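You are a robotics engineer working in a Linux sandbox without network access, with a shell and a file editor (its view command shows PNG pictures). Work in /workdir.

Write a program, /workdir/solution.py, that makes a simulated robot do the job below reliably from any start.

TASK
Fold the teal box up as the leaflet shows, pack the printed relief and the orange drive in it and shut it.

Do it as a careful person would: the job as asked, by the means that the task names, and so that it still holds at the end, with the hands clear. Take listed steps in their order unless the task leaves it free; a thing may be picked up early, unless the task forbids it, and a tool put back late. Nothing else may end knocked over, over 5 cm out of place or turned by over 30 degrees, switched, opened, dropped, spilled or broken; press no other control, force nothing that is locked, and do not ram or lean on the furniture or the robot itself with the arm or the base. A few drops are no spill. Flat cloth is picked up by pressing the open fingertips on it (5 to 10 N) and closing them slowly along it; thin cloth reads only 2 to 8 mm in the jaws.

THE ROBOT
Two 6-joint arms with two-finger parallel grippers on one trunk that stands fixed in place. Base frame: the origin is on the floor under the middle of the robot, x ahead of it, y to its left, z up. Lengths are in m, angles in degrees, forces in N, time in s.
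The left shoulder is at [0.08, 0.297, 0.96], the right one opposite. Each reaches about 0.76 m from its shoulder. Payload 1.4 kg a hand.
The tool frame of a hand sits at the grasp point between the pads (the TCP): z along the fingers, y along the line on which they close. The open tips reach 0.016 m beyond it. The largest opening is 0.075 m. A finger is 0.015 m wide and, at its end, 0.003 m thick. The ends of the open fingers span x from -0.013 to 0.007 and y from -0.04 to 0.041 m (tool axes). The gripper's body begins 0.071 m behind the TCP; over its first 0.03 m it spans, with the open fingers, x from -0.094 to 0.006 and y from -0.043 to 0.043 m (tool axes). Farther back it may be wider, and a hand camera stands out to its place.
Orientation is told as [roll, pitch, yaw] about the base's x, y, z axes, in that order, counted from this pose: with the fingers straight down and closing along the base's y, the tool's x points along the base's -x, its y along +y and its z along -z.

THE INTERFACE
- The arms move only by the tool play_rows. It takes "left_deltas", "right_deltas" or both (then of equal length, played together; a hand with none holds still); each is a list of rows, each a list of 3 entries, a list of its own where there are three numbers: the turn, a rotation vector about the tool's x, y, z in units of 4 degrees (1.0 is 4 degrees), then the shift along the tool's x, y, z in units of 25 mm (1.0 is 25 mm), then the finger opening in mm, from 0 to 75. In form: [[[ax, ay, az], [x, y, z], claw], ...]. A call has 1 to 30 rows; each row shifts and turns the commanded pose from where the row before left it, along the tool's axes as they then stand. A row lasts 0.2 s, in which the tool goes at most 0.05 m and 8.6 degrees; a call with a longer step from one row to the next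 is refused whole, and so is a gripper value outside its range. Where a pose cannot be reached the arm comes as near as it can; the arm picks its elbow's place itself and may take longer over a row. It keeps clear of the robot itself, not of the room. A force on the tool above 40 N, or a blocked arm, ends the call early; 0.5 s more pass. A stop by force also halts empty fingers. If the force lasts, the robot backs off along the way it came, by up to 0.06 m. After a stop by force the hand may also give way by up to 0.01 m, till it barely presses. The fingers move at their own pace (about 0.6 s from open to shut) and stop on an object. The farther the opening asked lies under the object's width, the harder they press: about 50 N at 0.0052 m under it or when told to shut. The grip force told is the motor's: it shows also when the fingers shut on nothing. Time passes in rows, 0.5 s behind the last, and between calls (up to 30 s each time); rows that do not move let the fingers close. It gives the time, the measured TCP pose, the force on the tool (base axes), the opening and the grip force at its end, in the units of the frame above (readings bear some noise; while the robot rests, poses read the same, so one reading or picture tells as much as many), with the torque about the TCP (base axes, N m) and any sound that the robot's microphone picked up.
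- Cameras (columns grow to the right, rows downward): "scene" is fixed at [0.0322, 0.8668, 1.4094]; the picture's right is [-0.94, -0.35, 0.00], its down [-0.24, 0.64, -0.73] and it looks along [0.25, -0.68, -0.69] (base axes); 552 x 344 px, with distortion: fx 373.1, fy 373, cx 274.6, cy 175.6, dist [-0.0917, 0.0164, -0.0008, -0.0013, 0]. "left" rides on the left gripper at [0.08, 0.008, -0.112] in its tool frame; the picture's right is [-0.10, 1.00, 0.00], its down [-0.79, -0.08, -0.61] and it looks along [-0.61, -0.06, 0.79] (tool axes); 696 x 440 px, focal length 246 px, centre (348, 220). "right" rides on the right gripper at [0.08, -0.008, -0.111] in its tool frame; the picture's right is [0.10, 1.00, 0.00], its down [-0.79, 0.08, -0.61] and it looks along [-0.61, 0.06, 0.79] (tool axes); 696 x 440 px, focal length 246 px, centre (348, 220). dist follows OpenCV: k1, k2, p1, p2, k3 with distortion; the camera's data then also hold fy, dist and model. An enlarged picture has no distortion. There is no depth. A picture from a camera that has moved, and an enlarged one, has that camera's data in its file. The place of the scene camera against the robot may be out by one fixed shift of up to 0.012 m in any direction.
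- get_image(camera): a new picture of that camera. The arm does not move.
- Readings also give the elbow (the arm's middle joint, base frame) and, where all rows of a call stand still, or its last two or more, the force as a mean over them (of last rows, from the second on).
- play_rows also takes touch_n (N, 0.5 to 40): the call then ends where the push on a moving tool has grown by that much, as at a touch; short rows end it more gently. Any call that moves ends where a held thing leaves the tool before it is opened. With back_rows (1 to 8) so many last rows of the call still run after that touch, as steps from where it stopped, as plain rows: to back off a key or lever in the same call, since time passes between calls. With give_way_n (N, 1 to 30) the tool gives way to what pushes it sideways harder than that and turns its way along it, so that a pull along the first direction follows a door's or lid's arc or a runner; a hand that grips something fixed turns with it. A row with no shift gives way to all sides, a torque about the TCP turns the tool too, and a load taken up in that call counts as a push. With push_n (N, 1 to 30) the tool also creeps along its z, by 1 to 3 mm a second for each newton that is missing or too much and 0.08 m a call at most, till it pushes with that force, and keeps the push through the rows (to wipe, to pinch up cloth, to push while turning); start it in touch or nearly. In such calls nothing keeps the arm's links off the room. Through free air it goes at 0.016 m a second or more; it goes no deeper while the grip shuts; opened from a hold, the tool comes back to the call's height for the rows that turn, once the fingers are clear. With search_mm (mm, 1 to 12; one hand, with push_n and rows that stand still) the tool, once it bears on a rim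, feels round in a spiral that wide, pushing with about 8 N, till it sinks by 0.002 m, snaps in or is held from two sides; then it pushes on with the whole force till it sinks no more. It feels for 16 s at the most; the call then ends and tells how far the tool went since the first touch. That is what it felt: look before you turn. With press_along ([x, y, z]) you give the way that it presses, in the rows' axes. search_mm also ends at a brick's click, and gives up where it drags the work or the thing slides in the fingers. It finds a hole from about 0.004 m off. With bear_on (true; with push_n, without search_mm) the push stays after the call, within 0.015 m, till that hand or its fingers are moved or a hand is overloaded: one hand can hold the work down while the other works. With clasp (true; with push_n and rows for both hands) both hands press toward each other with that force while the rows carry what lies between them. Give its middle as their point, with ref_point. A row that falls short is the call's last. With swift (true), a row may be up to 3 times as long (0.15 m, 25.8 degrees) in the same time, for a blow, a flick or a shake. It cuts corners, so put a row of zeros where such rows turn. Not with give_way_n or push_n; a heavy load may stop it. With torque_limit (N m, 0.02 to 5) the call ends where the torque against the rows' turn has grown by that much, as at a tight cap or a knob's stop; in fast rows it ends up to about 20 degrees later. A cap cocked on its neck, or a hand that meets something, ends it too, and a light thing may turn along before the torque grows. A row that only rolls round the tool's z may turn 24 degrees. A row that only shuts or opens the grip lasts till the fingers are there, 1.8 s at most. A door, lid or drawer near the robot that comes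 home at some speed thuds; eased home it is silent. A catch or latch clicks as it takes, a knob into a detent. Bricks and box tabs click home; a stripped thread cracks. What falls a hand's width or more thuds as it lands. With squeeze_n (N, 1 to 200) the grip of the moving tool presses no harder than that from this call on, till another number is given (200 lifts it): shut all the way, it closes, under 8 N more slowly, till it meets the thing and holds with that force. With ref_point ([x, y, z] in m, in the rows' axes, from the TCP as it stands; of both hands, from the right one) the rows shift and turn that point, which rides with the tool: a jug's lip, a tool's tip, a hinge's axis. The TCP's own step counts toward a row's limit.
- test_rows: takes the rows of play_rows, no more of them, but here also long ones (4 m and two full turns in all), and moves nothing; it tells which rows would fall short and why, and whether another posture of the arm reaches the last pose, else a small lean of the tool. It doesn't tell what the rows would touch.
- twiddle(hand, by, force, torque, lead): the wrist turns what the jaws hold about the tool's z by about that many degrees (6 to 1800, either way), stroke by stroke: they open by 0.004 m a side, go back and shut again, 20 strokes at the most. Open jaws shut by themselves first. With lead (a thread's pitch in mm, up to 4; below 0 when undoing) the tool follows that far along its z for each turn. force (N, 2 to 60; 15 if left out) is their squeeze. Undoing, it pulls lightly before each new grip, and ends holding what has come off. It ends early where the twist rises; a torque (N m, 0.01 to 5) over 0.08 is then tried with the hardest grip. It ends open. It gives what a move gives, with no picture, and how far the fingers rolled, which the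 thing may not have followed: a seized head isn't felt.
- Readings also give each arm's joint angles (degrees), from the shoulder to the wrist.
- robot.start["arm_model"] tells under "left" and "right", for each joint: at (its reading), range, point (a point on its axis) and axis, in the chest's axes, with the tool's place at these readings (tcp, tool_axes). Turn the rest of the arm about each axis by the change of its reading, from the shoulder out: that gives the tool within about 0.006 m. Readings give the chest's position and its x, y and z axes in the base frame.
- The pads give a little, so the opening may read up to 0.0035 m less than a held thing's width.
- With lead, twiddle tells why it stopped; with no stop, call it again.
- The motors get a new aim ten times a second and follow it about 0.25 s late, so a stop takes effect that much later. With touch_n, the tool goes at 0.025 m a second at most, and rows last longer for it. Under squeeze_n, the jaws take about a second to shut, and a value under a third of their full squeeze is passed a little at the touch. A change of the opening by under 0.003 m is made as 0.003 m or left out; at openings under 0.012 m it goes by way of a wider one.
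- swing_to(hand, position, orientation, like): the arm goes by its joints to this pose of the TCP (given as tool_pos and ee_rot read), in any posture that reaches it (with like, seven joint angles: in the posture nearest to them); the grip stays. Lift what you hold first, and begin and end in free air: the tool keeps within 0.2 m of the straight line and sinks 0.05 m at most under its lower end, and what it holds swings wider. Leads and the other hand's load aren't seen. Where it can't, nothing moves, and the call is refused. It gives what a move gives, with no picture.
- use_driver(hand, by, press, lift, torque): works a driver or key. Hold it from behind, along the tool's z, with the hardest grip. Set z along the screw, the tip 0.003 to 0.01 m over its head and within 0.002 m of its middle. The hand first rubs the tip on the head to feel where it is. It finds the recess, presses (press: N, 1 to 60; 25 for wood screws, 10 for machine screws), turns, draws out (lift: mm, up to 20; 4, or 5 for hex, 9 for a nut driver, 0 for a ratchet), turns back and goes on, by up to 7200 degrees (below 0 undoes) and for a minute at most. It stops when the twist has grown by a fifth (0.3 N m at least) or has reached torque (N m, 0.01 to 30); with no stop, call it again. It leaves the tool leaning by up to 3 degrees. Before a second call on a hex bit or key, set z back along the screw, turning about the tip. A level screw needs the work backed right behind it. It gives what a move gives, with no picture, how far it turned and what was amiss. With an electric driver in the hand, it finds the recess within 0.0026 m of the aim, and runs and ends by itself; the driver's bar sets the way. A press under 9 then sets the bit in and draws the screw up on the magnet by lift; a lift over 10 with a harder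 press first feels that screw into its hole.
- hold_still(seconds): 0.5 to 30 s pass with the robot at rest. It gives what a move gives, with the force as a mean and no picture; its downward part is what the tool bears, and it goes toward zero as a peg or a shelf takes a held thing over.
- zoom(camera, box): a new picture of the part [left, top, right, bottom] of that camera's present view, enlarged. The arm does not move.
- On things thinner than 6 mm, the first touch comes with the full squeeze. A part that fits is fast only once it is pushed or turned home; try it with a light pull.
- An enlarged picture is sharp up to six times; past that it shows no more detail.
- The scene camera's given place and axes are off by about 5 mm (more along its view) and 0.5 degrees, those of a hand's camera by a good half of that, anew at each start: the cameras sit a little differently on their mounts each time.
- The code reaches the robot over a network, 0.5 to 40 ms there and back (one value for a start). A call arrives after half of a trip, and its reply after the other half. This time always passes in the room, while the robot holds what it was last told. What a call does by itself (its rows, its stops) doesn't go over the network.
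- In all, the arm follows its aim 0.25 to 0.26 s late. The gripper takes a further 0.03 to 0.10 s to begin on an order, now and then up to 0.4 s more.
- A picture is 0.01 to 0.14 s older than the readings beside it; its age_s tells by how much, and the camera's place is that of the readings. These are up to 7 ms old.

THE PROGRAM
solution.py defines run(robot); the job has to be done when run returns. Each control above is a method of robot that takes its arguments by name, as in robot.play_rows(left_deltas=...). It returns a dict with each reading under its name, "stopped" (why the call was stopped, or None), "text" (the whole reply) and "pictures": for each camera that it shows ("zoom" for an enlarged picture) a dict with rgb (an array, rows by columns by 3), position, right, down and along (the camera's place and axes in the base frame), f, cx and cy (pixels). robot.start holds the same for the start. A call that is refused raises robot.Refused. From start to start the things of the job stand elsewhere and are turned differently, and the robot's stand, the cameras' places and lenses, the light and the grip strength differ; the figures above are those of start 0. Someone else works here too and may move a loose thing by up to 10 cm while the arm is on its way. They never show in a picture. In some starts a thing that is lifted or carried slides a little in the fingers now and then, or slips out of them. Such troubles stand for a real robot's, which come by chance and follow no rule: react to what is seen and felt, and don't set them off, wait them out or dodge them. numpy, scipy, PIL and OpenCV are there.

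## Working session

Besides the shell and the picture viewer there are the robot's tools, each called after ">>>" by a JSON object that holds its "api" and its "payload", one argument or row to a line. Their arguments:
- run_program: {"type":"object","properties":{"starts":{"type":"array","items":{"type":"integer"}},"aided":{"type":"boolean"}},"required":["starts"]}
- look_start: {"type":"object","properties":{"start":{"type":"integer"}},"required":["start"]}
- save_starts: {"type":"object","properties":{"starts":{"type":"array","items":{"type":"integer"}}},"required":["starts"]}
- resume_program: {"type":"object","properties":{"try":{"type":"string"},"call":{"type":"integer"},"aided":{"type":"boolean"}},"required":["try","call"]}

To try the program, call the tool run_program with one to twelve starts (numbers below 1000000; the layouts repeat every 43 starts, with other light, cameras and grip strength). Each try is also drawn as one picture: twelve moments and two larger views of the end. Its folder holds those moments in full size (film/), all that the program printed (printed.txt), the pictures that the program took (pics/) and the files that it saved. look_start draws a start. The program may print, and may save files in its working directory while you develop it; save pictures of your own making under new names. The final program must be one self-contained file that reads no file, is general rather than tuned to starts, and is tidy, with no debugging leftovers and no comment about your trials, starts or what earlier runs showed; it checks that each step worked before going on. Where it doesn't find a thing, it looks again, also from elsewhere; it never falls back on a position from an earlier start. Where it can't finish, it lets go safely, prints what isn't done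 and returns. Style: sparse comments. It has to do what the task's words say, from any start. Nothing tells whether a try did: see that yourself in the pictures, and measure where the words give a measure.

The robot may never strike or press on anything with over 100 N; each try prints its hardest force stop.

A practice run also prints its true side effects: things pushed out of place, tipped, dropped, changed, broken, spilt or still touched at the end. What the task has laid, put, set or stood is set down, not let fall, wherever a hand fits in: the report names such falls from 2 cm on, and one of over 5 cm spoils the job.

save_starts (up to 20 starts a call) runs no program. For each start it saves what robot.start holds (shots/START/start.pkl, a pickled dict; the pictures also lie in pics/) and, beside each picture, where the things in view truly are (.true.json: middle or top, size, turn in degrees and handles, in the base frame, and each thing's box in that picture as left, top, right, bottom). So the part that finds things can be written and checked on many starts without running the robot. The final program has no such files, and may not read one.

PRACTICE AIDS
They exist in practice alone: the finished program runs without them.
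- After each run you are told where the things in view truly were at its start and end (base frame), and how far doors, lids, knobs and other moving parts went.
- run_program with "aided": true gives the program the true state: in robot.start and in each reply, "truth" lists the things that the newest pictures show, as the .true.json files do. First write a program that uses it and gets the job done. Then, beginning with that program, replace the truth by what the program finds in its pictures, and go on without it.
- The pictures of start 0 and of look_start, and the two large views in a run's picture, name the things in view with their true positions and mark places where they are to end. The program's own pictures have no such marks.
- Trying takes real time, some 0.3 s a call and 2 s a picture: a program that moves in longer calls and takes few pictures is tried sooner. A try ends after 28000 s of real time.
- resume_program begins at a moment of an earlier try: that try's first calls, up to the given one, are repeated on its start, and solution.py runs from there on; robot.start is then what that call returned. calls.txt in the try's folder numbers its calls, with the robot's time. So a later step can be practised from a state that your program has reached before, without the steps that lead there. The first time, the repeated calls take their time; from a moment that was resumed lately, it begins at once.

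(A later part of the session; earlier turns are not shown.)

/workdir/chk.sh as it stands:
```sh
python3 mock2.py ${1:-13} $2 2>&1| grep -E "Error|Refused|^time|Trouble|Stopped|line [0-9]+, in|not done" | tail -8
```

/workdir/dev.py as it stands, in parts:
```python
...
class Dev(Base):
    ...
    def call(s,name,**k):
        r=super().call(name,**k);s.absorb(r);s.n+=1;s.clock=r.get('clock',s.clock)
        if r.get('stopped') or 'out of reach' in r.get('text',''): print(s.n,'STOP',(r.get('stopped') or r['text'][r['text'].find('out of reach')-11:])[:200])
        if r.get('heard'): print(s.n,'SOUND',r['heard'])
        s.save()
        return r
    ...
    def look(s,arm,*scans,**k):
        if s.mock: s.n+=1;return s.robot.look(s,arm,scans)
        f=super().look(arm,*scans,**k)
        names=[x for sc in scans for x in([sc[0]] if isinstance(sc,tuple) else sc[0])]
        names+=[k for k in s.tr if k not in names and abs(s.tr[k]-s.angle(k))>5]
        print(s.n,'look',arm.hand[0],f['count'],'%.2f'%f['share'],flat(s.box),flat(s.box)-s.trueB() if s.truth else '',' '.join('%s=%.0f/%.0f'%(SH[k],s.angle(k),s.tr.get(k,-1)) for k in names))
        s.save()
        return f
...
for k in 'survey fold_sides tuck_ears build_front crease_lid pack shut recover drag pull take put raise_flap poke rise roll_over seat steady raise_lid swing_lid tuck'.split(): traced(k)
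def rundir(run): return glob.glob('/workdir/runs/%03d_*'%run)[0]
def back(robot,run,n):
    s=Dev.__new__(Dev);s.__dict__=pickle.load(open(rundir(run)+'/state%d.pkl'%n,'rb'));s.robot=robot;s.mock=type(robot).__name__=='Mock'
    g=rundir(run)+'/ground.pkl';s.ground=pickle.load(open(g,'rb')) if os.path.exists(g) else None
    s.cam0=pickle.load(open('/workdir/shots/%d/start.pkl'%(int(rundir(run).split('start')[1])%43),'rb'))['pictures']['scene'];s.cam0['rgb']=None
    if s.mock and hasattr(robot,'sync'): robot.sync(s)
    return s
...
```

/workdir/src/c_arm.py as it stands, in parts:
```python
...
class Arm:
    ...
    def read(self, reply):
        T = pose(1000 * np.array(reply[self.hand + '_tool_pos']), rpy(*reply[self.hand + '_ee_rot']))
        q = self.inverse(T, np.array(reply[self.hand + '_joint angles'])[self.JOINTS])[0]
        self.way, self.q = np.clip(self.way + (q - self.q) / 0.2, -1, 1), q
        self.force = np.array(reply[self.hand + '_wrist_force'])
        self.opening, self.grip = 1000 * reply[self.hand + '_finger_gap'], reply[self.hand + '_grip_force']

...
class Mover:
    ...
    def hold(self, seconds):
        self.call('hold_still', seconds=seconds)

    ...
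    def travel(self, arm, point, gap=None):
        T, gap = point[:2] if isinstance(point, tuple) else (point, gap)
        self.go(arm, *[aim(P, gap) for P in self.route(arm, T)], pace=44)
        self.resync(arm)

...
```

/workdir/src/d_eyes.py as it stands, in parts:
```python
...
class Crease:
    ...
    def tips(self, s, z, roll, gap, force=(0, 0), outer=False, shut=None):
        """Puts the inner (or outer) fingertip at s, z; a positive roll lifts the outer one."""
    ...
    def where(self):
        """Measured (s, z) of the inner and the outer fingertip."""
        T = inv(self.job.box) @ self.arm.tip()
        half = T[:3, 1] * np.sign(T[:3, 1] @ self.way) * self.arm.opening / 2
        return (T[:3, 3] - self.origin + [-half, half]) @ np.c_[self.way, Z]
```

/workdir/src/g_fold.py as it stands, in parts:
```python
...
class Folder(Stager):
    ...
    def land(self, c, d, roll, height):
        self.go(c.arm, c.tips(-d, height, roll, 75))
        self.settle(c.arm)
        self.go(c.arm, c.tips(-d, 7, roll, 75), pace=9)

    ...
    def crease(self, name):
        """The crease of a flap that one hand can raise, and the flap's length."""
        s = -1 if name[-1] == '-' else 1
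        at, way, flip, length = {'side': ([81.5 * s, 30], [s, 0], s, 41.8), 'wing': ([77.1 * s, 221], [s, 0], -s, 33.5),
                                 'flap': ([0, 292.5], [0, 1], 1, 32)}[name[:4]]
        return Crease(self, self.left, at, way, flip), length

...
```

```bash
cd /workdir; for s in 13 5 10; do ls -l --time-style=full-iso runs/082_start$s/state1.pkl runs/082_start$s/printed.txt | cut -c40-; done; cut -c1-170 runs/082_start13/printed.txt | head -130
```

```text
25 13:32:23.818600010 +0000 runs/082_start13/printed.txt
25 13:16:53.631024018 +0000 runs/082_start13/state1.pkl
25 13:36:51.026104911 +0000 runs/082_start5/printed.txt
25 13:16:52.420955783 +0000 runs/082_start5/state1.pkl
25 13:46:57.255289450 +0000 runs/082_start10/printed.txt
25 13:16:47.596846682 +0000 runs/082_start10/state1.pkl
0 sight (np.int64(329), np.float64(0.99))
3 sight (np.int64(315), np.float64(0.96))
5 sight (np.int64(266), np.float64(0.96))
7 sight (np.int64(260), np.float64(0.96))
9 sight (np.int64(262), np.float64(0.97))
11 sight (np.int64(242), np.float64(0.99))
15 sight (np.int64(350), np.float64(0.88))
17 sight (np.int64(303), np.float64(0.92))
19 sight (np.int64(321), np.float64(0.94))
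21 sight (np.int64(298), np.float64(0.94))
24 sight (np.int64(296), np.float64(0.97))
24 >> survey t=31
28 spy relief 0.89 0.69 [ 395. -171.  171.] [-8. -3.  0.]
28 spy relief 0.85 1.00 [ 397. -169.  171.] [-6. -1.  0.]
28 spy drive None
28 spy drive None
31 spy drive None
33 spy drive None
35 spy drive 0.77 1.00 [ 528. -245.  113.] [-10.  -6.  -1.]
ground 250.0 -500.0 [620, 645, 670, 840]
35 >> fold_sides t=48
35 >> drag [405. 140.   0.] t=48
43 look l 317 0.96 [399.9 120.1  -5. ] [-7.1 -2.9  0. ] 
43 >> drag [405. 140.   0.] t=65
51 look l 309 0.95 [402.9 133.5  -2.5] [-7.1 -2.5 -0.5] 
52 >> raise_flap side+ t=81
55 look l 235 0.91 [403.2 133.2  -2.5] [-6.8 -2.8 -0.5] s+=1/0
60 sq in [-19.2   4.7] out [47.6  2.9] F [-0.9  0.3 21.9] gap 66.9 9 
61 roll in [-25.3   3.2] out [20.6 26.9] F [ 0.1  0.1 16. ] gap 51.7 0 s+=7
64 look l 218 0.91 [407.7 132.4  -2.5] [-5.3 -2.6 -0.5] s+=4/7
69 sq in [-20.    3.4] out [45.6  0.9] F [-0.1  0.6 20.2] gap 65.7 12 
70 roll in [-23.9   3. ] out [23.1 27.6] F [ 2.1 -0.9 14.9] gap 53.0 2 s+=45
73 look l 228 0.91 [403.8 132.2  -2.7] [-6.2 -2.8 -0.7] s+=18/21
78 sq in [-26.   4.] out [41.3  3.2] F [ 1.   0.  22.3] gap 67.3 11 s+=23
79 roll in [-25.6   2.5] out [22.3 28.4] F [ 3.4  0.2 15.4] gap 54.5 0 s+=59
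83 look l 222 0.91 [401.1 132.2  -3. ] [-5.9 -2.8 -0. ] s+=28/31
88 sq in [-26.4   4.3] out [37.2  3.9] F [ 0.9 -0.5 22.7] gap 63.6 11 s+=33
89 roll in [-30.5   2.5] out [11.6 24.9] F [ 2.   0.  15.7] gap 47.7 0 s+=80
93 look l 211 0.89 [399.1 132.1  -3.1] [-5.9 -2.9 -0.1] s+=42/44
98 sq in [-38.4   3.8] out [24.1  1.9] F [-1.8  1.1 22. ] gap 62.5 4 s+=57
99 roll in [-38.5   2.6] out [ 0.9 23.1] F [ 1.8  0.6 17.3] gap 44.5 0 s+=106
100 over in [-32.7   4.1] out [-11.9  15.7] F [ 2.3  2.  13.6] gap 23.8 4 s+=137 be+=-2 fe+=-2
104 look l 174 0.83 [396.2 131.8  -3.3] [-7.8 -2.2 -0.3] s+=82/82
105 >> raise_flap side- t=174
108 look l 165 0.94 [397.  131.5  -3. ] [-7.  -2.5 -0. ] s-=0/0
113 sq in [-21.1   3. ] out [42.4  0.8] F [-0.3 -0.4 22.4] gap 63.5 14 s+=82
114 roll in [-26.8   4.5] out [18.  27.3] F [ 0.7 -0.9 22.9] gap 50.3 0 s-=8
117 look l 177 0.97 [392.4 132.2  -3.1] [-7.6 -1.8 -0.1] s-=7/8
122 sq in [-22.4   3.3] out [40.6  0.5] F [ 0.9  0.  21.7] gap 63.1 12 
123 roll in [-26.1   5. ] out [22.1 30.4] F [-0.6  0.8 17. ] gap 54.5 6 s-=53
126 look l 229 0.97 [390.3 131.4  -3.2] [-7.7 -1.6 -0.2] s-=16/22
131 sq in [-24.5   3.6] out [37.1  2.7] F [-0.4  0.4 23.9] gap 61.6 13 s-=23
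132 roll in [-27.7   4.3] out [18.7 28.7] F [-1.5  0.5 23.3] gap 52.4 1 s-=64
136 look l 160 0.96 [388.9 130.4  -3.4] [-8.1 -2.6 -0.4] s-=31/34
141 sq in [-31.5   4.1] out [32.5  3.1] F [-0.8 -0.3 23.9] gap 64.0 5 s-=35
142 roll in [-32.6   4.8] out [ 6.9 26. ] F [ 0.4 -0.7 23.2] gap 44.8 0 s-=90
146 look l 148 0.97 [387.7 130.4  -3.6] [-7.3 -1.6 -0.6] s-=48/50
152 overfold in [-32.6   5.6] out [-9.1 18.8] F [-0.4 -1.  17.2] gap 27.0 3 s-=123
156 look l 143 0.95 [386.1 130.2  -4. ] [-6.9 -1.8 -0. ] s-=72/73
156 >> tuck_ears t=263
166 ear 0 s-=73 s+=80 be+=154
169 look l 168 0.93 [386.9 129.3  -3.9] [-6.1 -2.7  0.1] be+=90/89
174 ear 0 s-=69 be-=158 be+=89
177 look l 180 0.87 [386.  128.1  -4. ] [-7.  -3.9  0. ] be-=92/92
191 ear 0 be-=92 s+=85 fe+=135
194 look r 125 0.91 [388.2 128.7  -3.7] [-7.8 -3.3  0.3] fe+=75/75
197 ear 0 fe-=138 s+=82 fe+=75
200 look r 176 0.89 [386.8 131.2  -3.5] [-9.2 -0.8  0.5] fe-=77/77
201 >> build_front t=352
206 spy relief 0.92 1.00 [ 398. -169.  171.] [-5. -1.  0.]
206 spy drive None
208 spy drive None
210 spy drive 0.77 1.00 [ 527. -243.  112.] [-11.  -4.  -2.]
217 look r 250 0.82 [391.1 127.1  -4.2] [-4.9 -4.9 -0.2] fro=0/0 top=0/0 inn=0/-0
217 >> poke t=376
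221 edge in [61.6  3.9] out [86.6 -1.5] F [-0.2 -8.7  2.7] gap 25.6 4 fe-=77
222 arc in [45.7 52.8] out [70.6 47.2] F [ 2.2 -4.7  2.1] gap 25.5 3 fro=20 top=14 inn=12
225 look r 267 0.85 [391.4 127.2  -4.2] [-4.6 -4.8 -0.2] fro=3/4 top=0/-1 inn=0/-1
225 >> poke t=389
227 edge in [60.5  3.7] out [85.8 -2.1] F [-0.8 -8.7  1.4] gap 26.0 4 fro=4 top=-2 inn=-1
228 arc in [43.7 51.6] out [68.8 45.6] F [-1.2 -6.7  1.1] gap 25.8 3 fro=24 top=12 inn=11
231 look r 258 0.83 [391.  127.8  -4. ] [-5.  -5.2 -1. ] fro=5/7 top=4/-0 inn=0/0
231 >> rise t=400
235 rise in [-3.1 47.2] out [-3.1 47.2] F [-1.6 -3.6  1.7] gap 0.0 40 fe-=92 fro=91 top=3 inn=2 s+=77 fe+=93
238 look r 174 0.81 [391.1 127.   -3.8] [-4.9 -6.  -0.8] fro=44/49 top=0/1 inn=0/1 s+=82/77
238 >> roll_over t=414
242 a in [-19.   75.4] out [23.7 45. ] F [-1.4 -1.7 -0.5] gap 52.4 0 fe-=77 fro=62 fe+=81
243 c in [-35.6  31.2] out [8.8 3.4] F [-3.4 -3.   4.8] gap 52.4 0 fro=51 top=1 fe+=76
244 look r 147 0.65 [389.9 131.1  -3.8] [-6.1 -1.9 -0.8] fro=97/51 top=67/1 inn=16/1 fe-=103/77 fe+=103/76
247 rock in [-18.5  30.4] out [25.5 -1. ] F [0.8 5.9 5.1] gap 54.1 0 fro=46
252 rock in [-23.9  28.2] out [22.7 -0.8] F [ -3.  -10.3  12.5] gap 54.9 1 
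254 rock in [-18.   29.5] out [26.  -1.9] F [-2.5  3.   6.1] gap 54.1 0 
259 rock in [-24.   28.2] out [22.5 -0.9] F [-3.5 -8.6 11.2] gap 54.9 0 
263 rock in [-18.2  30.3] out [25.8 -1.1] F [0.4 4.8 4.7] gap 54.1 0 
268 rock in [-23.2  28.4] out [23.2 -1. ] F [-2.  -8.6 11.2] gap 54.9 1 
269 STOP stopped in row 5 (right hand): the force on the tool passed its limit at 40 N (the readings are from after the stop); the commanded pose is now the measured one
Trouble: a move was cut short: stopped in row 5 (right hand): the force on the tool passed its limit at 40 N (the readings are from after the stop); the commanded pose is
269 >> recover t=444
276 >> build_front t=459
281 spy relief 0.92 1.00 [ 397. -169.  172.] [-6. -1.  1.]
281 spy drive None
283 spy drive None
285 spy drive 0.77 1.00 [ 528. -243.  115.] [-10.  -4.   1.]
294 look r 159 0.83 [392.  124.5  -3.9] [-6.  -8.5 -0.9] fro=90/49 top=0/1 inn=95/1 fe-=103/77 fe+=103/75
294 >> roll_over t=482
298 a in [-19.8  74.3] out [22.5 44.3] F [-0.3 -1.9  0.3] gap 51.9 1 fro=58 s+=75 fe+=79
299 c in [-34.8  30.4] out [9.4 3.1] F [-1.7 -3.   3.1] gap 51.9 1 fro=49 fe+=75
300 look r 140 0.65 [391.1 128.6  -3.6] [-6.9 -4.4 -0.6] fro=96/49 top=42/1 inn=15/1 fe-=103/77 fe+=103/75
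303 rock in [-17.6  30.9] out [25.8 -0.8] F [1.  5.8 5.3] gap 53.8 0 fro=44
308 rock in [-24.2  27.9] out [22.5 -0.5] F [-2.8 -9.7 14.5] gap 54.7 0 
310 rock in [-18.8  29.6] out [25.4 -1.4] F [-0.9  3.9  8.8] gap 54.0 0 
315 rock in [-24.5  27.8] out [22.2 -0.7] F [ -2.1 -10.9  13.5] gap 54.7 1 
317 rock in [-18.9  30.1] out [25.3 -0.9] F [1.5 4.8 5.7] gap 54.0 0 
322 rock in [-23.5  28.3] out [22.7 -0.6] F [-2.2 -9.1 12.3] gap 54.5 0 
324 STOP stopped in row 10 (right hand): the held thing left the tool; the commanded pose is now the measured one
Trouble: a move was cut short: stopped in row 10 (right hand): the held thing left the tool; the commanded pose is now the measured one
324 >> recover t=515
332 >> build_front t=531
338 spy relief 0.93 1.00 [ 398. -169.  170.] [-5. -1. -1.]
338 spy drive None
340 spy drive None
342 spy drive 0.77 1.00 [ 529. -247.  118.] [-9. -8.  4.]
351 look r 162 0.85 [393.4 132.8  -3.6] [-5.6 -7.2 -0.6] fro=83/49 top=0/1 inn=95/1 fe-=103/77 fe+=103/75
351 >> roll_over t=554
354 a in [-14.6  77.5] out [27.8 46.8] F [-1.5 -1.3  0.3] gap 52.4 0 fro=56 fe+=78
355 c in [-32.6  31. ] out [11.7  3.1] F [-1.3 -2.   3. ] gap 52.4 1 fro=49 fe+=75
356 look r 136 0.60 [392.6 132.1  -3.4] [-6.4 -7.9 -0.4] fro=89/49 top=71/1 inn=18/1 fe-=102/77 be+=84/89 fe+=103/75
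357 rock in [-26.8  32.1] out [17.2  0.6] F [0.4 5.2 7.4] gap 54.1 0 fro=44
362 rock in [-31.7  29.2] out [15.   0.4] F [ -4.2 -11.8  13.6] gap 54.9 2 
363 rock in [-25.9  31.3] out [18.1 -0.1] F [-0.6  3.6  6.7] gap 54.1 0 
```

```bash
cd /workdir; for s in 5 10; do echo == $s; sed -n '1,/>> roll_over/p' runs/082_start$s/printed.txt | grep -E "over|ear |look|rise|drag" | grep -v "^.. look l" | cut -c1-150 | sed 's/\[[^]]*\] \[[^]]*\]//' | head -42; done; cat runs/066_start13/printed.txt | cut -c1-170; cat st/front66.py
```

```text
== 5
33 >> drag [385. 140.   0.] t=44
42 >> drag [385. 140.   0.] t=63
89 over in [-33.1   3.4] out [-12.3  14.3] F [ 3.1  1.  13.7] gap 23.5 4 s+=121
99 overfold in [-53.7   1. ] out [-20.1  18.2] F [ 0.  -0.9 19.5] gap 37.7 4 be+=-2 s+=136 fe+=-2
103 look l 177 0.87  s+=81/81
107 look l 166 0.96  s-=1/0
116 look l 184 0.99  s-=7/8
125 look l 157 0.96  s-=20/23
135 look l 149 0.95  s-=36/39
140 over in [-36.9   5.6] out [-18.3  15.5] F [-0.5  0.1 22.8] gap 21.1 5 s-=134
144 look l 134 0.91  s-=80/80
156 ear 0 s-=80 be+=145 s+=79
159 look l 162 0.92  be+=84/84
163 ear 0 be+=161 fe+=-1
166 look l 170 0.92  be+=96/96
169 ear 0 be-=157 s-=78 be+=96
172 look l 181 0.91  be-=91/91
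182 ear 8 be-=91 s+=82 fe+=128
185 look r 128 0.92  fe+=71/71
190 ear 0 s-=76 fe-=140 s+=79 fe+=71
193 look r 167 0.88  fe-=78/78
210 look r 236 0.86  fro=0/0 top=0/0 inn=0/-0
218 look r 243 0.86  fro=0/0 top=1/-0 inn=0/-0
226 look r 243 0.86  fro=0/0 top=1/-0 inn=0/-0
234 look r 245 0.86  fro=0/0 top=0/-0 inn=0/-0
240 look r 244 0.85  fro=0/0 top=0/-0 inn=0/-0
248 look r 244 0.87  fro=0/0 top=0/-0 inn=0/-0
256 look r 240 0.86  fro=0/0 top=1/-0 inn=0/-0
264 look r 242 0.86  fro=2/3 top=0/-1 inn=0/-1
270 look r 240 0.86  fro=5/6 top=4/-0 inn=0/0
270 >> rise t=482
274 rise in [-2.  48.6] out [-2.  48.6] F [ 0.8 -4.4  1.7] gap 0.0 41 fe-=97 fro=92 top=3 inn=2 s+=74 fe+=96
277 look r 173 0.68  fro=51/50 top=0/1 inn=0/1
277 >> roll_over t=495
== 10
27 >> drag [385. 140.   0.] t=38
35 >> drag [385. 140.   0.] t=60
43 >> drag [385. 140.   0.] t=76
51 >> drag [385. 140.   0.] t=91
59 >> drag [385. 140.   0.] t=107
67 >> drag [385. 140.   0.] t=122
75 >> drag [385. 140.   0.] t=138
83 >> recover t=155
89 >> drag [385. 140.   0.] t=164
97 >> drag [385. 140.   0.] t=177
105 look l 268 0.97  
105 >> drag [385. 140.   0.] t=192
113 look l 260 0.96  
113 >> drag [385. 140.   0.] t=208
121 look l 265 0.97  
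121 >> drag [385. 140.   0.] t=224
129 look l 264 0.96  
129 >> drag [385. 140.   0.] t=240
137 look l 266 0.97  
141 look l 238 0.94  s+=1/0
150 look l 233 0.94  s+=0/0
159 look l 236 0.93  s+=0/0
168 look l 243 0.93  s+=0/0
177 look l 227 0.93  s+=0/0
186 look l 241 0.95  s+=0/0
195 look l 240 0.94  s+=0/0
204 look l 236 0.91  s+=0/1
213 look l 236 0.92  s+=0/1
222 look l 238 0.93  s+=0/1
231 look l 234 0.94  s+=8/12
241 look l 223 0.91  s+=24/27
241 >> recover t=407
251 look l 218 0.92  s+=24/27
261 look l 222 0.91  s+=35/37
268 over in [-31.    3.3] out [-10.6  14.3] F [ 0.9 -0.2 14.9] gap 23.2 4 s+=119
272 look l 188 0.89  s+=68/70
277 overfold in [-43.9   2.3] out [-12.3  19.7] F [ 1.6  1.1 15.9] gap 36.1 0 s+=128
281 look l 182 0.88  s+=75/76
285 look l 173 0.98  s-=0/0
294 look l 171 0.96  s-=0/0
303 look l 172 0.99  s-=3/4
311 look l 175 0.98  s-=10/14
210 under in [71.2  0.2] out [71.2  0.2] F [-1.5 -5.9  1.8] gap 0.0 44 fro=6 top=17 inn=2
211 rise in [48.6 39.5] out [48.6 39.5] F [-1.  -2.8  0. ] gap 0.0 44 fro=28 top=28 inn=6
212 rise in [15.7 50.9] out [15.7 50.9] F [ 0.9 -2.4  0.2] gap 0.0 44 fro=65 top=27 inn=5
213 rise in [-2.8 47.9] out [-2.8 47.9] F [-0.7 -2.6  1.9] gap 0.0 43 fro=89 top=22 inn=3
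216 look r 182 0.56 [377.9 140.7  -2.4] [-7.1 -1.3  0.6] fro=43/48 top=0/18 inn=0/3
220 a in [-20.6  80.8] out [20.6 49.9] F [-2.2 -2.   1.4] gap 51.5 0 fro=87 top=28 inn=6 fe-=90 fe+=90 s-=75 s+=75
221 b in [-39.1  68.9] out [ 2.2 37.8] F [-2.1 -2.5  2.6] gap 51.7 0 fro=93 top=39 inn=13 fe-=102 fe+=102 s-=76 s+=76
222 c in [-44.7  61.9] out [-2.7 31. ] F [-0.9 -4.6  9.3] gap 52.1 3 fro=94 top=46 inn=16 fe-=107 fe+=107 s-=77 s+=77
223 look r 183 0.80 [380.3 142.3  -2.7] [-4.7  0.3  0.3] fro=93/94 top=54/46 inn=11/16 fe-=80/107 fe+=68/107
224 w9 1 in [-31.1  57.3] out [14.6 26. ] F [0.4 1.7 5.2] gap 55.3 2 fro=83 top=60 inn=16 fe-=94 fe+=93 s-=80 s+=80
225 w0 1 in [-40.6  51.4] out [ 4.6 20.5] F [-0.9 -4.9  5.4] gap 54.7 0 fro=92 top=58 inn=19 fe-=105 fe+=104 s-=82 s+=82
226 w9 1 in [-32.   47.8] out [13.6 16.2] F [-0.2  1.8  6.7] gap 55.5 3 fro=82 top=72 inn=21 fe-=93 fe+=91 s-=84 s+=84
227 w0 1 in [-43.1  43.5] out [ 1.8 12. ] F [-0.4 -4.3  3.5] gap 54.9 0 fro=91 top=71 inn=19 fe-=102 fe+=100 s-=86 s+=86
228 w9 1 in [-34.4  41.2] out [11.2  9.5] F [-0.6  2.4  5.3] gap 55.5 3 fro=83 top=81 inn=21 fe-=91 fe+=89 s-=87 s+=87
229 w1 1 in [-44.3  34.4] out [0.2 3.6] F [ 0.2 -1.8  3.6] gap 54.1 1 fro=91 top=85 inn=19 fe-=95 fe+=95 s-=88 s+=88
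230 205 in [-43.4  23.4] out [0.1 4.6] F [-1.1 -2.1  4.3] gap 47.3 0 fro=89 top=98 inn=20 fe-=92 fe+=91 s-=90 s+=90
231 230 in [-33.4   9.7] out [-0.5  4.8] F [-3.7 -3.4  4.9] gap 33.3 2 fro=89 top=98 inn=45 fe-=90 fe+=90 s-=90 s+=90
232 250 in [-24.5   7.1] out [-0.9  6.8] F [-2.  -4.8  4.9] gap 23.6 9 fro=89 top=97 inn=60 fe-=90 fe+=90 s-=90 s+=90
233 270 in [-20.8   8.1] out [-1.9  7.5] F [ 1.3 -1.6  4.2] gap 19.0 24 fro=89 top=84 inn=79 fe-=90 fe+=90 s-=89 s+=89
234 clamp in [-11.7   8.1] out [-2.8  7.9] F [0.7 0.2 3.3] gap 8.9 28 fro=90 top=72 inn=108 fe-=90 fe+=90 s-=88 s+=88
235 down in [-12.8   9.6] out [-4.1  9.4] F [-0.7 -0.6 18. ] gap 8.7 32 fro=90 top=72 inn=108 fe-=90 fe+=90 s-=88 s+=88
s-=88 be-=81 fe-=90 fro=90 top=75 inn=104 s+=88 be+=78 fe+=90
import sys; sys.path.insert(0,'/workdir')
from dev import *
F3=('front','top','inner');F5=F3+('front ear-','front ear+','side-','side+')
def grid(f,t,i): return [dict(front=a,top=g,inner=h) for a in f for g in t for h in i]
d=ray
def chain(al,g1,g2,r,off=0): return [0,1.5]+42.9*d(al)+6.8*d(al+g1)+r*d(al+g1+g2)+off*d(al+g1+g2-90)
def poke(b,c,L=90,top=30,S=7,roll=-12,g=25):
    a=c.arm;z=2.5*sin(-roll);Q=lambda s,z,F=(0,0):c.tips(s,z,roll,g,F,outer=True)
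    b.go(a,Q(L+9,9));b.settle(a)
    b.go(a,Q(L+7,z),Q(L+6,z,(-1,-4)),Q(L,z,(-4,-4)),Q(L,z,(-S-3,-4)),Q(L,z,(-S-3,-4)),pace=3);b.st(c,'edge',*F3)
    b.go(a,*[Q((L-t/10)*cos(t),z+L*sin(t),(-S*cos(t)-2*sin(t),2*cos(t)-S*sin(t))) for t in (2,5,10,15,20,25,top)],pace=9);b.st(c,'arc',*F3)
    b.go(a,Q(60,52,(-4,0)),Q(40,55,(-2,0)),Q(20,52,(-2,0)),pace=8);b.st(c,'in',*F3)
    b.go(a,Q(0,42,(-3,0)),pace=8);b.st(c,'in',*F5)
    b.hold(3)
    b.go(a,Q(40,45),c.tips(70,50,-20,40,outer=True),c.tips(100,75,-30,40,outer=True),c.tips(110,100,-30,40,outer=True))
def over(b,c):
    a=c.arm;I=c.tips
    b.go(a,I(62,70,-35,52));b.settle(a)
    b.go(a,I(20,72,-35,52),I(-15,72,-35,52,(-2,0)),pace=10);b.st(c,'a',*F5)
    b.go(a,I(-32,62,-35,52,(-3,-2)),pace=6);b.st(c,'b',*F5)
    b.go(a,I(-42,46,-35,52,(-3,-5)),pace=6);b.st(c,'c',*F5)
    s0=c.where()[0][0]
    B=b.box.copy(),a.fix.copy(),a.goal.copy();b.look(a,grid(range(76,104,4),range(40,100,12),(10,)));b.box,a.fix,a.goal=B
    if b.tr['front']<70: return
    s0=c.where()[0][0]+0.75*(b.tr['front']-90)
    for want in (9,0,9,0,9,1):
        F=2 if want>4 else -5;off=0
        for i in range(5):
            s,z=c.where()[0];e=s0+want-s
            if i and e*(1 if want>4 else -1)<1.5: break
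            if i: off+=e
            b.go(a,I(s0+want+off,z-2,-35,54,(F,-6)),pace=5)
        b.st(c,'w%d %d'%(want,i),*F5)
    s,z=c.where()[0];r=-s-6
    T=np.array([2,12])
    for part in ((195,205),(215,230),(240,250),(260,270)):
        way=[]
        for psi in part:
            A=chain(89,85,psi-174,r,1.5);v=T-A
            way.append(I(*T,min(atan2(v[1],v[0]),0),norm(v),(-2,-np.interp(psi,[195,240],[8,6])),outer=True))
        b.go(a,*way,pace=5,squeeze_n=35);b.st(c,psi,*F5)
    b.go(a,*[I(2,12,0,9.8,(-1.5,-4),outer=True,shut=4)]*4);b.st(c,'clamp',*F5)
    b.go(a,*[I(2,12,0,9.8,(-1.5,-20),outer=True,shut=4)]*2);b.st(c,'down',*F5);b.shot()
    b.go(a,I(-8,12,0,9.8),*[I(-18,12,0,30)]*3,I(-18,80,0,30),I(30,100,-20,30));print(b.ang())
def rise(b,c):
    a=c.arm;al,g1,g2=[b.angle(k) for k in F3];I=lambda p,F=(0,0):c.tips(*p,-45,0,F)
    e=chain(al,g1,g2,40.3);r0=e[0]-min(e[1]-3,22);t0=atan2(e[1],e[0])*.5
    b.go(a,I((e[0]+25,40)),I((e[0]+15,4)));b.settle(a)
    b.go(a,I((r0,4)),pace=7);b.st(c,'under',*F3)
    for part in ((10,20,30,40),(50,60,70),(80,92)):
        b.go(a,*[I([0,1.5]+np.interp(t,[10,45,90],[r0,60,40])*d(t),2*d(t+90)) for t in part],pace=8);b.st(c,'rise',*F3)
    b.hold(3)
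    b.go(a,I((30,35)),I((60,40)),I((85,60)),c.tips(85,95,-35,52));b.look(a,grid(range(20,70,4),range(0,70,7),(0,)))
def run(robot):
    b=back(robot,65,208);L,R=b.arms
    c=Crease(b,R,[0,-86.6],[0,-1],-1)
    if b.mock: b.tr['front']=95
    rise(b,c)
    if b.angle('front')>35: over(b,c)
```

```bash
cd /workdir; sed -n '1,/241 >> recover/p' runs/082_start10/printed.txt | grep -v "sight\|spy" | cut -c1-130 | awk 'NR<34 || NR>44' | head -64; echo; grep -E "edge|arc" runs/082_start5/printed.txt | cut -c1-120 | head -18
```

```text
22 >> survey t=31
ground 210.0 -590.0 [760, 665, 680, 785]
27 >> fold_sides t=38
27 >> drag [385. 140.   0.] t=38
35 look l 310 0.96 [378.6 105.6 -15.5] [ 2.6 -1.4 -0.5] 
35 >> drag [385. 140.   0.] t=60
43 look l 309 0.95 [374.3 129.2 -10.6] [ 3.3 -0.8 -0.6] 
43 >> drag [385. 140.   0.] t=76
51 look l 293 0.95 [373.7 136.8  -8.3] [ 3.7 -0.2 -0.3] 
51 >> drag [385. 140.   0.] t=91
59 look l 267 0.96 [374.1 136.2  -7.9] [ 3.1 -0.8  0.1] 
59 >> drag [385. 140.   0.] t=107
67 look l 267 0.97 [374.1 136.2  -7.7] [ 3.1 -1.8 -0.7] 
67 >> drag [385. 140.   0.] t=122
75 look l 270 0.98 [374.2 136.3  -7.6] [ 3.2 -1.7 -0.6] 
75 >> drag [385. 140.   0.] t=138
83 look l 266 0.98 [374.2 136.7  -7.7] [ 3.2 -1.3 -0.7] 
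Trouble: the box does not slide into place
83 >> recover t=155
89 >> fold_sides t=164
89 >> drag [385. 140.   0.] t=164
97 look l 260 0.96 [373.6 136.7  -7.5] [ 2.6 -1.3 -0.5] 
97 >> drag [385. 140.   0.] t=177
105 look l 268 0.97 [373.9 136.6  -7.4] [ 2.9 -1.4 -0.4] 
105 >> drag [385. 140.   0.] t=192
113 look l 260 0.96 [375.  137.9  -7.2] [ 4.  -0.1 -0.2] 
113 >> drag [385. 140.   0.] t=208
121 look l 265 0.97 [375.1 136.9  -7.2] [ 4.1 -1.1 -0.2] 
121 >> drag [385. 140.   0.] t=224
129 look l 264 0.96 [374.2 137.   -7.1] [ 3.2 -1.  -0.1] 
129 >> drag [385. 140.   0.] t=240
137 look l 266 0.97 [374.1 137.2  -7.1] [ 3.1 -0.8 -0.1] 
138 >> raise_flap side+ t=257
174 roll in [-24.7   3.1] out [20.  26.2] F [ 0.6  0.1 16.7] gap 50.4 0 
177 look l 227 0.93 [384.1 134.1  -7. ] [ 3.1 -1.9 -1. ] s+=0/0
182 sq in [-18.7   1.9] out [45.1 -0.2] F [-0.5 -0.3 21.4] gap 63.8 9 
183 roll in [-24.6   3.4] out [21.  26.6] F [ 0.6  0.7 17.1] gap 51.2 0 
186 look l 241 0.95 [386.3 133.2  -7. ] [ 4.3 -2.8 -1. ] s+=0/0
191 sq in [-20.4   1.7] out [43.9 -0.8] F [-1.2  0.3 22. ] gap 64.3 11 
192 roll in [-27.    3.6] out [18.3 26.9] F [-1.2 -0.4 20.5] gap 51.0 0 
195 look l 240 0.94 [386.7 133.4  -7. ] [ 3.7 -2.6 -1. ] s+=0/0
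200 sq in [-19.1   2.6] out [44.5  0.3] F [-1.1  0.3 20.4] gap 63.6 16 
201 roll in [-25.    2.7] out [19.5 26.2] F [-0.5  0.3 18.2] gap 50.3 0 
204 look l 236 0.91 [388.8 132.3  -6.9] [ 3.8 -2.7 -0.9] s+=0/1
209 sq in [-19.4   2.2] out [45.6  0. ] F [-0.2 -1.1 22. ] gap 65.0 15 
210 roll in [-25.2   2.9] out [20.9 27. ] F [ 0.4  0.4 17.4] gap 52.1 0 
213 look l 236 0.92 [391.9 131.8  -6.8] [ 3.9 -3.2 -0.8] s+=0/1
218 sq in [-17.8   2.6] out [44.5  0.4] F [-1.8  0.3 21.3] gap 62.4 14 
219 roll in [-24.7   3.1] out [19.4 25.9] F [ 0.9 -0.2 15.6] gap 49.7 0 
222 look l 238 0.93 [394.  131.5  -6.6] [ 4.  -2.5 -0.6] s+=0/1
227 sq in [-18.    2.5] out [45.   0.2] F [-1.3  0.  21.8] gap 63.0 16 
228 roll in [-24.7   3.1] out [19.8 25.9] F [ 0.3 -0.1 15.9] gap 50.0 0 s+=12
231 look l 234 0.94 [395.8 131.2  -6.4] [ 3.8 -2.8 -0.4] s+=8/12
236 sq in [-22.8   2.2] out [43.7  1.8] F [-1.   0.5 22.1] gap 66.5 8 
237 roll in [-26.2   3.2] out [25.  30.5] F [-0.2 -0.9 18.4] gap 58.0 0 s+=54
241 look l 223 0.91 [396.6 130.9  -6.4] [ 3.6 -2.1 -0.4] s+=24/27
Trouble: the side does not stay up
241 >> recover t=407

214 edge in [61.9  5.9] out [87.5  0.2] F [-0.7 -9.8  4.5] gap 26.2 4 fe-=78
215 arc in [15.4 59.6] out [39.3 51.8] F [-2.2 -0.9  0.6] gap 25.2 0 
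222 edge in [61.8  5.4] out [87.4 -0.3] F [-0.5 -9.2  2.9] gap 26.2 4 
223 arc in [12.1 62. ] out [36.1 53.7] F [ 0.3  1.1 -0.6] gap 25.5 0 
230 edge in [62.   5.8] out [87.6  0.1] F [-1.2 -9.8  4.1] gap 26.2 4 
231 arc in [13.3 58.7] out [37.5 50.7] F [-1.8  0.  -0.3] gap 25.5 0 
236 edge in [62.   5.3] out [86.9 -0.2] F [-1.1 -9.4  3.4] gap 25.5 4 
237 arc in [12.1 61.5] out [35.6 53.6] F [-0.3 -0.3 -0.5] gap 24.8 0 
244 edge in [62.  6.] out [87.6  0.4] F [-0.4 -9.6  3.6] gap 26.2 4 
245 arc in [12.7 61.4] out [36.5 53.4] F [-0.1 -0.1 -0.4] gap 25.2 0 
252 edge in [62.9  5.3] out [87.8 -0.2] F [-0.3 -9.3  3.5] gap 25.5 4 
253 arc in [11.2 61.2] out [34.7 53.2] F [0.4 0.6 0.5] gap 24.8 0 
260 edge in [62.2  5.3] out [87.8 -0.3] F [ 0.2 -9.3  3.2] gap 26.2 4 
261 arc in [48.  51.5] out [73.2 46. ] F [ 2.  -5.5  0.4] gap 25.8 3 fro=18 top=14 inn=13
266 edge in [62.6  5.4] out [87.2 -0.1] F [-0.9 -9.4  3.1] gap 25.2 4 fro=3 top=-2 inn=-1
267 arc in [45. 55.] out [69.5 49.4] F [ 1.5 -4.9  1.3] gap 25.2 3 fro=23 top=14 inn=12
```

```bash
cd /workdir
cat > solution.py <<'E'
import sys; sys.path.insert(0,'/workdir')
from dev import *
def run(robot):
    b=back(robot,82,141) if 0 else None
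E
ls runs/082_start10/state14*.pkl; sed -n 136,146p runs/082_start10/calls.txt | cut -c1-100
python3 - <<'E'
p='/workdir/dev.py';s=open(p).read()
s=s.replace("def rundir(run): return glob.glob('/workdir/runs/%03d_*'%run)[0]","def rundir(run): return glob.glob('/workdir/runs/%03d_start%d'%run if isinstance(run,tuple) else '/workdir/runs/%03d_*'%run)[0]")
open(p,'w').write(s)
E
cat > solution.py <<'E'
import sys; sys.path.insert(0,'/workdir')
from dev import *
def run(robot):
    b=back(robot,(82,10),141);c,L=b.crease('side+');a=c.arm
    def p(tag):
        w=c.where();print(' ',tag,'%.1f %.1f|%.1f %.1f g%.1f/%.0f th%.1f'%(*w.ravel(),a.opening,a.grip,b.tr.get('side+',-9)),end=';')
    for start,press,S in ((-3.2,22,14),(-3.2,22,7),(-2.2,22,10),(-4.5,22,10)):
        d=69-L
        def bear(roll,gap,shut=None,force=press): return c.tips(-d,3,roll,gap,(0,-force),shut=shut)
        print('\n',start,press,S)
        b.land(c,d,start,12)
        b.go(a,bear(start,75,force=0),bear(start,75,force=5),bear(start,75),pace=2);p('on')
        b.go(a,*[bear(start,69,50)]*4,squeeze_n=S);p('sq')
        if S==14: b.call('zoom',camera='left',box=[290,170,500,300])
        for r in (-2,-1,0,2,4):
            if r>start: b.go(a,bear(r,68,50));p(r)
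        b.hold(2);p('h')
        b.go(a,bear(0,68,68),bear(0,75,75),bear(0,75,75,6),c.tips(-d,12,0,75),c.tips(-45,75,0,75));b.look(a)
E
sh chk.sh 10
```

```text
runs/082_start10/state14.pkl
runs/082_start10/state140.pkl
runs/082_start10/state141.pkl
runs/082_start10/state142.pkl
runs/082_start10/state143.pkl
runs/082_start10/state144.pkl
runs/082_start10/state145.pkl
runs/082_start10/state146.pkl
runs/082_start10/state147.pkl
runs/082_start10/state148.pkl
runs/082_start10/state149.pkl
136 256.4 s play_rows
137 256.4 s get_image
138 257.3 s play_rows
139 258.2 s play_rows
140 261.2 s play_rows
141 261.2 s get_image
142 262.3 s play_rows
143 263.1 s play_rows
144 263.8 s play_rows
145 264.5 s play_rows
146 267.5 s play_rows
```

>>> {"api": "resume_program", "payload": {
  "try": "runs/082_start10",
  "call": 141,
  "aided": true
}}

```text
start 10: the program ran to its end; ended at 322 s after 57 calls; force stops 0; side effects: none; picture: runs/083_start10/film.png
truly, at the start (base frame, m): teal box middle [0.447, -0.016, 0.741], turned -27.0 degrees; printed relief middle [0.389, -0.267, 0.752], turned 79.0 degrees; teal box inside top [0.448, -0.014, 0.743], turned -27.0 degrees; orange drive middle [0.628, -0.201, 0.749], turned -34.0 degrees; teal box inner wall middle [0.376, -0.157, 0.741], turned to 0.0 degrees (shut 90.0, open 0.0); teal box wall top middle [0.387, -0.135, 0.741], turned to -0.0 degrees (shut 90.0, open 0.0); teal box front wall middle [0.398, -0.113, 0.741], turned to -0.0 degrees (shut 90.0, open 0.0); teal box left front ear middle [0.306, -0.068, 0.741], turned to -0.0 degrees (shut 90.0, open 0.0); teal box right front ear middle [0.489, -0.161, 0.741], turned to -0.0 degrees (shut 90.0, open 0.0); teal box left lid wing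 middle [0.46, 0.217, 0.741], turned to 0.0 degrees (shut 90.0, open 0.0); teal box left side middle [0.355, 0.03, 0.741], turned to 0.0 degrees (shut 90.0, open 0.0); teal box right side middle [0.539, -0.062, 0.741], turned to 0.0 degrees (shut 90.0, open 0.0); teal box left back ear middle [0.404, 0.126, 0.741], turned to 0.0 degrees (shut 90.0, open 0.0); teal box lid flap middle [0.587, 0.261, 0.741], turned to 0.0 degrees (shut 90.0, open 0.0); teal box lid middle [0.542, 0.173, 0.741], turned to 0.0 degrees (shut 90.0, open 0.0); teal box back wall middle [0.496, 0.081, 0.741], turned to -0.0 degrees (shut 90.0, open 0.0)
truly, at the end (base frame, m): teal box middle [0.379, 0.137, 0.741], turned -7.0 degrees; printed relief middle [0.389, -0.267, 0.752], turned 79.0 degrees; teal box inside top [0.379, 0.139, 0.743], turned -7.0 degrees; orange drive middle [0.628, -0.201, 0.749], turned -34.0 degrees; teal box right side middle [0.482, 0.125, 0.742], turned to 0.1 degrees (shut 90.0, open 0.0); teal box right back ear middle [0.494, 0.232, 0.742], turned to 0.4 degrees (shut 90.0, open 0.0); teal box back wall middle [0.392, 0.245, 0.742], turned to 0.0 degrees (shut 90.0, open 0.0); teal box right front ear middle [0.468, 0.015, 0.742], turned to -0.0 degrees (shut 90.0, open 0.0); teal box front wall middle [0.366, 0.03, 0.742], turned to 0.2 degrees (shut 90.0, open 0.0); teal box left side middle [0.277, 0.149, 0.742], turned to 0.1 degrees (shut 90.0, open 0.0); teal box wall top middle [0.363, 0.005, 0.742], turned to 0.0 degrees (shut 90.0, open 0.0); teal box right lid wing middle [0.497, 0.339, 0.742], turned to 0.2 degrees (shut 90.0, open 0.0); teal box left back ear middle [0.29, 0.256, 0.742], turned to 0.1 degrees (shut 90.0, open 0.0); teal box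 lid middle [0.404, 0.347, 0.742], turned to -0.0 degrees (shut 90.0, open 0.0); teal box inner wall middle [0.36, -0.019, 0.742], turned to -0.0 degrees (shut 90.0, open 0.0); teal box left front ear middle [0.264, 0.04, 0.742], turned to 0.2 degrees (shut 90.0, open 0.0)
truly, parts that move: teal box inner wall turns from 90 (shut) to 0 (open) degrees: 0 at the start, 0 to 0 on the way, -0 at the end; teal box wall top turns from 90 (shut) to 0 (open) degrees: -0 at the start, -0 to -0 on the way, 0 at the end; teal box front wall turns from 90 (shut) to 0 (open) degrees: -0 at the start, -0 to 0.3 on the way, 0.2 at the end; teal box left front ear turns from 90 (shut) to 0 (open) degrees: -0 at the start, -0 to 0.2 on the way, 0.2 at the end; teal box right front ear turns from 90 (shut) to 0 (open) degrees: -0 at the start, -0 to -0 on the way, -0 at the end; teal box left lid wing turns from 90 (shut) to 0 (open) degrees: 0 at the start, 0 to 0.5 on the way, 0.5 at the end; teal box left side turns from 90 (shut) to 0 (open) degrees: 0 at the start, 0 to 0.1 on the way, 0.1 at the end; teal box right side turns from 90 (shut) to 0 (open) degrees: 0 at the start, 0 to 11 on the way, 0.1 at the end

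 -3.2 22 14
  on -23.8 4.2|50.5 0.6 g74.3/0 th0.5;  sq -17.3 2.7|46.4 0.8 g63.8/15 th0.5;  -2 -17.3 2.5|46.5 1.7 g63.8/14 th1.8;  -1 -17.2 2.7|46.5 2.8 g63.7/14 th3.2;  0 -17.3 2.8|46.3 3.8 g63.6/14 th4.4;  2 -17.0 2.7|46.5 5.9 g63.6/13 th7.4;  4 -17.3 2.7|45.7 8.6 g63.3/12 th10.8;  h -17.1 2.7|45.7 8.4 g63.1/11 th10.8;156 look l 245 0.97 [376.1 135.4  -7.1] [ 3.1 -2.6 -0.1] 

 -3.2 22 7
  on -23.2 4.0|50.8 0.7 g74.1/0 th0.1;  sq -18.0 2.8|46.0 0.7 g64.0/10 th0.1;  -2 -18.3 2.7|45.5 2.1 g63.8/10 th2.1;  -1 -18.1 2.8|45.7 3.1 g63.8/10 th3.2;  0 -17.9 2.5|45.9 3.6 g63.8/9 th4.5;  2 -18.1 2.7|45.5 6.1 g63.7/8 th7.5;  4 -17.6 2.6|45.8 8.0 g63.6/7 th10.0;  h -17.6 2.6|45.8 8.0 g63.6/7 th10.1;170 look l 241 0.94 [377.  135.2  -7.2] [ 2.  -2.8 -0.2] 

 -2.2 22 10
  on -24.4 2.9|49.9 0.7 g74.3/0 th0.1;  sq -21.7 2.5|47.0 0.7 g68.7/10 th0.3;  -2 -21.8 2.5|46.8 1.2 g68.7/11 th1.0;  -1 -22.0 2.7|46.7 2.8 g68.7/10 th2.9;  0 -22.0 2.7|46.7 3.9 g68.7/10 th4.4;  2 -21.8 2.7|46.7 6.0 g68.6/9 th7.3;  4 -21.9 2.6|46.2 8.2 g68.3/7 th10.5;  h -21.9 2.6|46.2 8.2 g68.3/7 th10.5;184 look l 237 0.94 [379.5 134.9  -7.2] [ 2.5 -2.1 -0.2] 

 -4.5 22 10
  on -23.7 5.7|50.5 0.6 g74.3/0 th0.3;  sq -10.7 2.7|47.9 0.5 g58.7/10 th0.4;  -2 -11.0 2.2|47.5 2.1 g58.5/9 th3.1;  -1 -11.2 2.2|47.2 3.1 g58.4/8 th4.6;  0 -10.8 2.4|47.4 4.7 g58.2/8 th6.3;  2 -10.9 2.7|47.1 7.0 g58.1/8 th9.0;  4 -10.8 2.5|47.0 8.4 g58.1/7 th11.0;  h -10.8 2.5|46.9 8.4 g58.0/7 th11.0;198 look l 242 0.95 [382.  134.7  -7.2] [ 3.  -2.3 -0.2]
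```

```bash
cd /workdir; cat > solution.py <<'E'
import sys; sys.path.insert(0,'/workdir')
from dev import *
def run(robot):
    b=back(robot,(82,10),141);a=b.left
    for name,start,press,S in (('side+',-2.5,22,10),('side-',-2.5,22,14),('wing+',-2.5,22,8),('flap',-2.5,22,12)):
        c,L=b.crease(name);d=69-L
        def p(tag):
            w=c.where();print('%s %.1f|%.1f g%.1f/%.0f th%.1f'%(tag,w[0,0],w[1,1],a.opening,a.grip,b.tr.get(name,-9)),end='; ')
        def bear(roll,gap,shut=None,force=press): return c.tips(-d,3,roll,gap,(0,-force),shut=shut)
        b.travel(a,c.tips(-45,75,0,75));b.look(a)
        print(name,start,press,S)
        b.land(c,d,start,12)
        b.go(a,bear(start,75,force=0),bear(start,75,force=5),bear(start,75),pace=2)
        b.go(a,*[bear(start,69,50)]*4,squeeze_n=S);p('sq')
        for r in (0,4,5.5,7,8.5,10,13,16,20):
            b.go(a,bear(r,min(a.opening,69),50));p(r)
            if r>4 and b.tr[name]<r: break
        print()
        b.go(a,bear(r,60,75,12),bear(r/2,75,75,6),c.tips(-d,12,0,75),c.tips(-45,75,0,75))
E
python3 mock2.py 10 | tail -1
```

```text
time 51 pics 4 cpu 1 {}
```

>>> {"api": "resume_program", "payload": {
  "try": "runs/082_start10",
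  "call": 141,
  "aided": true
}}

```text
start 10: the program ran to its end; ended at 324 s after 53 calls; force stops 0; side effects: none; picture: runs/084_start10/film.png
truly, at the start (base frame, m): teal box middle [0.447, -0.016, 0.741], turned -27.0 degrees; printed relief middle [0.389, -0.267, 0.752], turned 79.0 degrees; teal box inside top [0.448, -0.014, 0.743], turned -27.0 degrees; orange drive middle [0.628, -0.201, 0.749], turned -34.0 degrees; teal box inner wall middle [0.376, -0.157, 0.741], turned to 0.0 degrees (shut 90.0, open 0.0); teal box wall top middle [0.387, -0.135, 0.741], turned to -0.0 degrees (shut 90.0, open 0.0); teal box front wall middle [0.398, -0.113, 0.741], turned to -0.0 degrees (shut 90.0, open 0.0); teal box left front ear middle [0.306, -0.068, 0.741], turned to -0.0 degrees (shut 90.0, open 0.0); teal box right front ear middle [0.489, -0.161, 0.741], turned to -0.0 degrees (shut 90.0, open 0.0); teal box left lid wing middle [0.46, 0.217, 0.741], turned to 0.0 degrees (shut 90.0, open 0.0); teal box left side middle [0.355, 0.03, 0.741], turned to 0.0 degrees (shut 90.0, open 0.0); teal box right side middle [0.539, -0.062, 0.741], turned to 0.0 degrees (shut 90.0, open 0.0); teal box left back ear middle [0.404, 0.126, 0.741], turned to 0.0 degrees (shut 90.0, open 0.0); teal box lid flap middle [0.587, 0.261, 0.741], turned to 0.0 degrees (shut 90.0, open 0.0); teal box lid middle [0.542, 0.173, 0.741], turned to 0.0 degrees (shut 90.0, open 0.0); teal box back wall middle [0.496, 0.081, 0.741], turned to -0.0 degrees (shut 90.0, open 0.0)
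truly, at the end (base frame, m): teal box middle [0.373, 0.137, 0.742], turned -7.0 degrees; printed relief middle [0.389, -0.267, 0.752], turned 79.0 degrees; teal box inside top [0.373, 0.139, 0.743], turned -7.0 degrees; orange drive middle [0.628, -0.201, 0.749], turned -34.0 degrees; teal box lid flap middle [0.411, 0.444, 0.743], turned to 5.5 degrees (shut 90.0, open 0.0); teal box lid middle [0.399, 0.347, 0.741], turned to 0.0 degrees (shut 90.0, open 0.0); teal box right lid wing middle [0.492, 0.338, 0.742], turned to 0.7 degrees (shut 90.0, open 0.0); teal box left lid wing middle [0.306, 0.361, 0.742], turned to 0.5 degrees (shut 90.0, open 0.0); teal box back wall middle [0.386, 0.245, 0.742], turned to -0.0 degrees (shut 90.0, open 0.0); teal box right back ear middle [0.488, 0.231, 0.742], turned to 0.4 degrees (shut 90.0, open 0.0); teal box left back ear middle [0.284, 0.257, 0.742], turned to 0.2 degrees (shut 90.0, open 0.0); teal box right side middle [0.475, 0.124, 0.742], turned to 0.1 degrees (shut 90.0, open 0.0); teal box left side middle [0.271, 0.15, 0.742], turned to 0.2 degrees (shut 90.0, open 0.0); teal box front wall middle [0.36, 0.03, 0.742], turned to 0.8 degrees (shut 90.0, open 0.0); teal box right front ear middle [0.462, 0.015, 0.742], turned to 0.0 degrees (shut 90.0, open 0.0); teal box left front ear middle [0.257, 0.04, 0.742], turned to 0.0 degrees (shut 90.0, open 0.0)
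truly, parts that move: teal box inner wall turns from 90 (shut) to 0 (open) degrees: 0 at the start, 0 to 0 on the way, -0 at the end; teal box wall top turns from 90 (shut) to 0 (open) degrees: -0 at the start, -0 to -0 on the way, 0 at the end; teal box front wall turns from 90 (shut) to 0 (open) degrees: -0 at the start, -0 to 0.9 on the way, 0.8 at the end; teal box left front ear turns from 90 (shut) to 0 (open) degrees: -0 at the start, -0 to -0 on the way, 0 at the end; teal box right front ear turns from 90 (shut) to 0 (open) degrees: -0 at the start, -0 to -0 on the way, 0 at the end; teal box left lid wing turns from 90 (shut) to 0 (open) degrees: 0 at the start, 0 to 0.5 on the way, 0.5 at the end; teal box left side turns from 90 (shut) to 0 (open) degrees: 0 at the start, 0 to 12.2 on the way, 0.2 at the end; teal box right side turns from 90 (shut) to 0 (open) degrees: 0 at the start, 0 to 14.1 on the way, 0.1 at the end
143 look l 237 0.92 [374.4 136.2  -7.2] [ 3.4 -1.8 -0.2] 
side+ -2.5 22 10
sq -19.9|0.6 g65.7/12 th0.4; 0 -20.0|3.7 g65.5/11 th4.6; 4 -20.0|8.4 g65.2/9 th10.2; 5.5 -19.8|9.8 g65.0/8 th12.3; 7 -20.0|11.4 g65.0/7 th14.1; 8.5 -18.9|10.3 g50.5/0 th0.1; 
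157 look l 199 0.97 [375.5 135.2  -7. ] [ 2.5 -2.8 -0. ] 
side- -2.5 22 14
sq -19.9|-0.8 g62.4/12 th0.3; 0 -20.9|2.1 g62.4/12 th4.6; 4 -20.9|6.5 g62.2/10 th9.9; 5.5 -20.9|8.1 g61.9/10 th12.2; 7 -19.9|8.3 g50.3/0 th0.1; 
171 look l 131 0.90 [373.8 137.   -7.3] [ 2.8 -0.  -0.3] 
wing+ -2.5 22 8
sq -32.2|0.0 g69.9/6 th1.3; 0 -32.3|3.2 g69.9/5 th5.7; 4 -31.5|4.8 g50.5/0 th0.7; 5.5 -30.9|7.9 g50.3/0 th0.7; 
182 look l 238 0.93 [375.8 136.8  -7.5] [ 2.8 -0.2 -0.5] 
flap -2.5 22 12
sq -35.5|-1.1 g70.1/15 th0.3; 0 -35.7|1.4 g70.0/14 th4.8; 4 -36.0|6.0 g69.6/12 th12.4; 5.5 -35.6|7.9 g69.3/11 th15.8; 7 -35.9|9.8 g69.0/9 th18.7; 8.5 -36.5|11.1 g68.7/8 th20.8; 10 -33.3|10.0 g54.3/0 th5.5;
```

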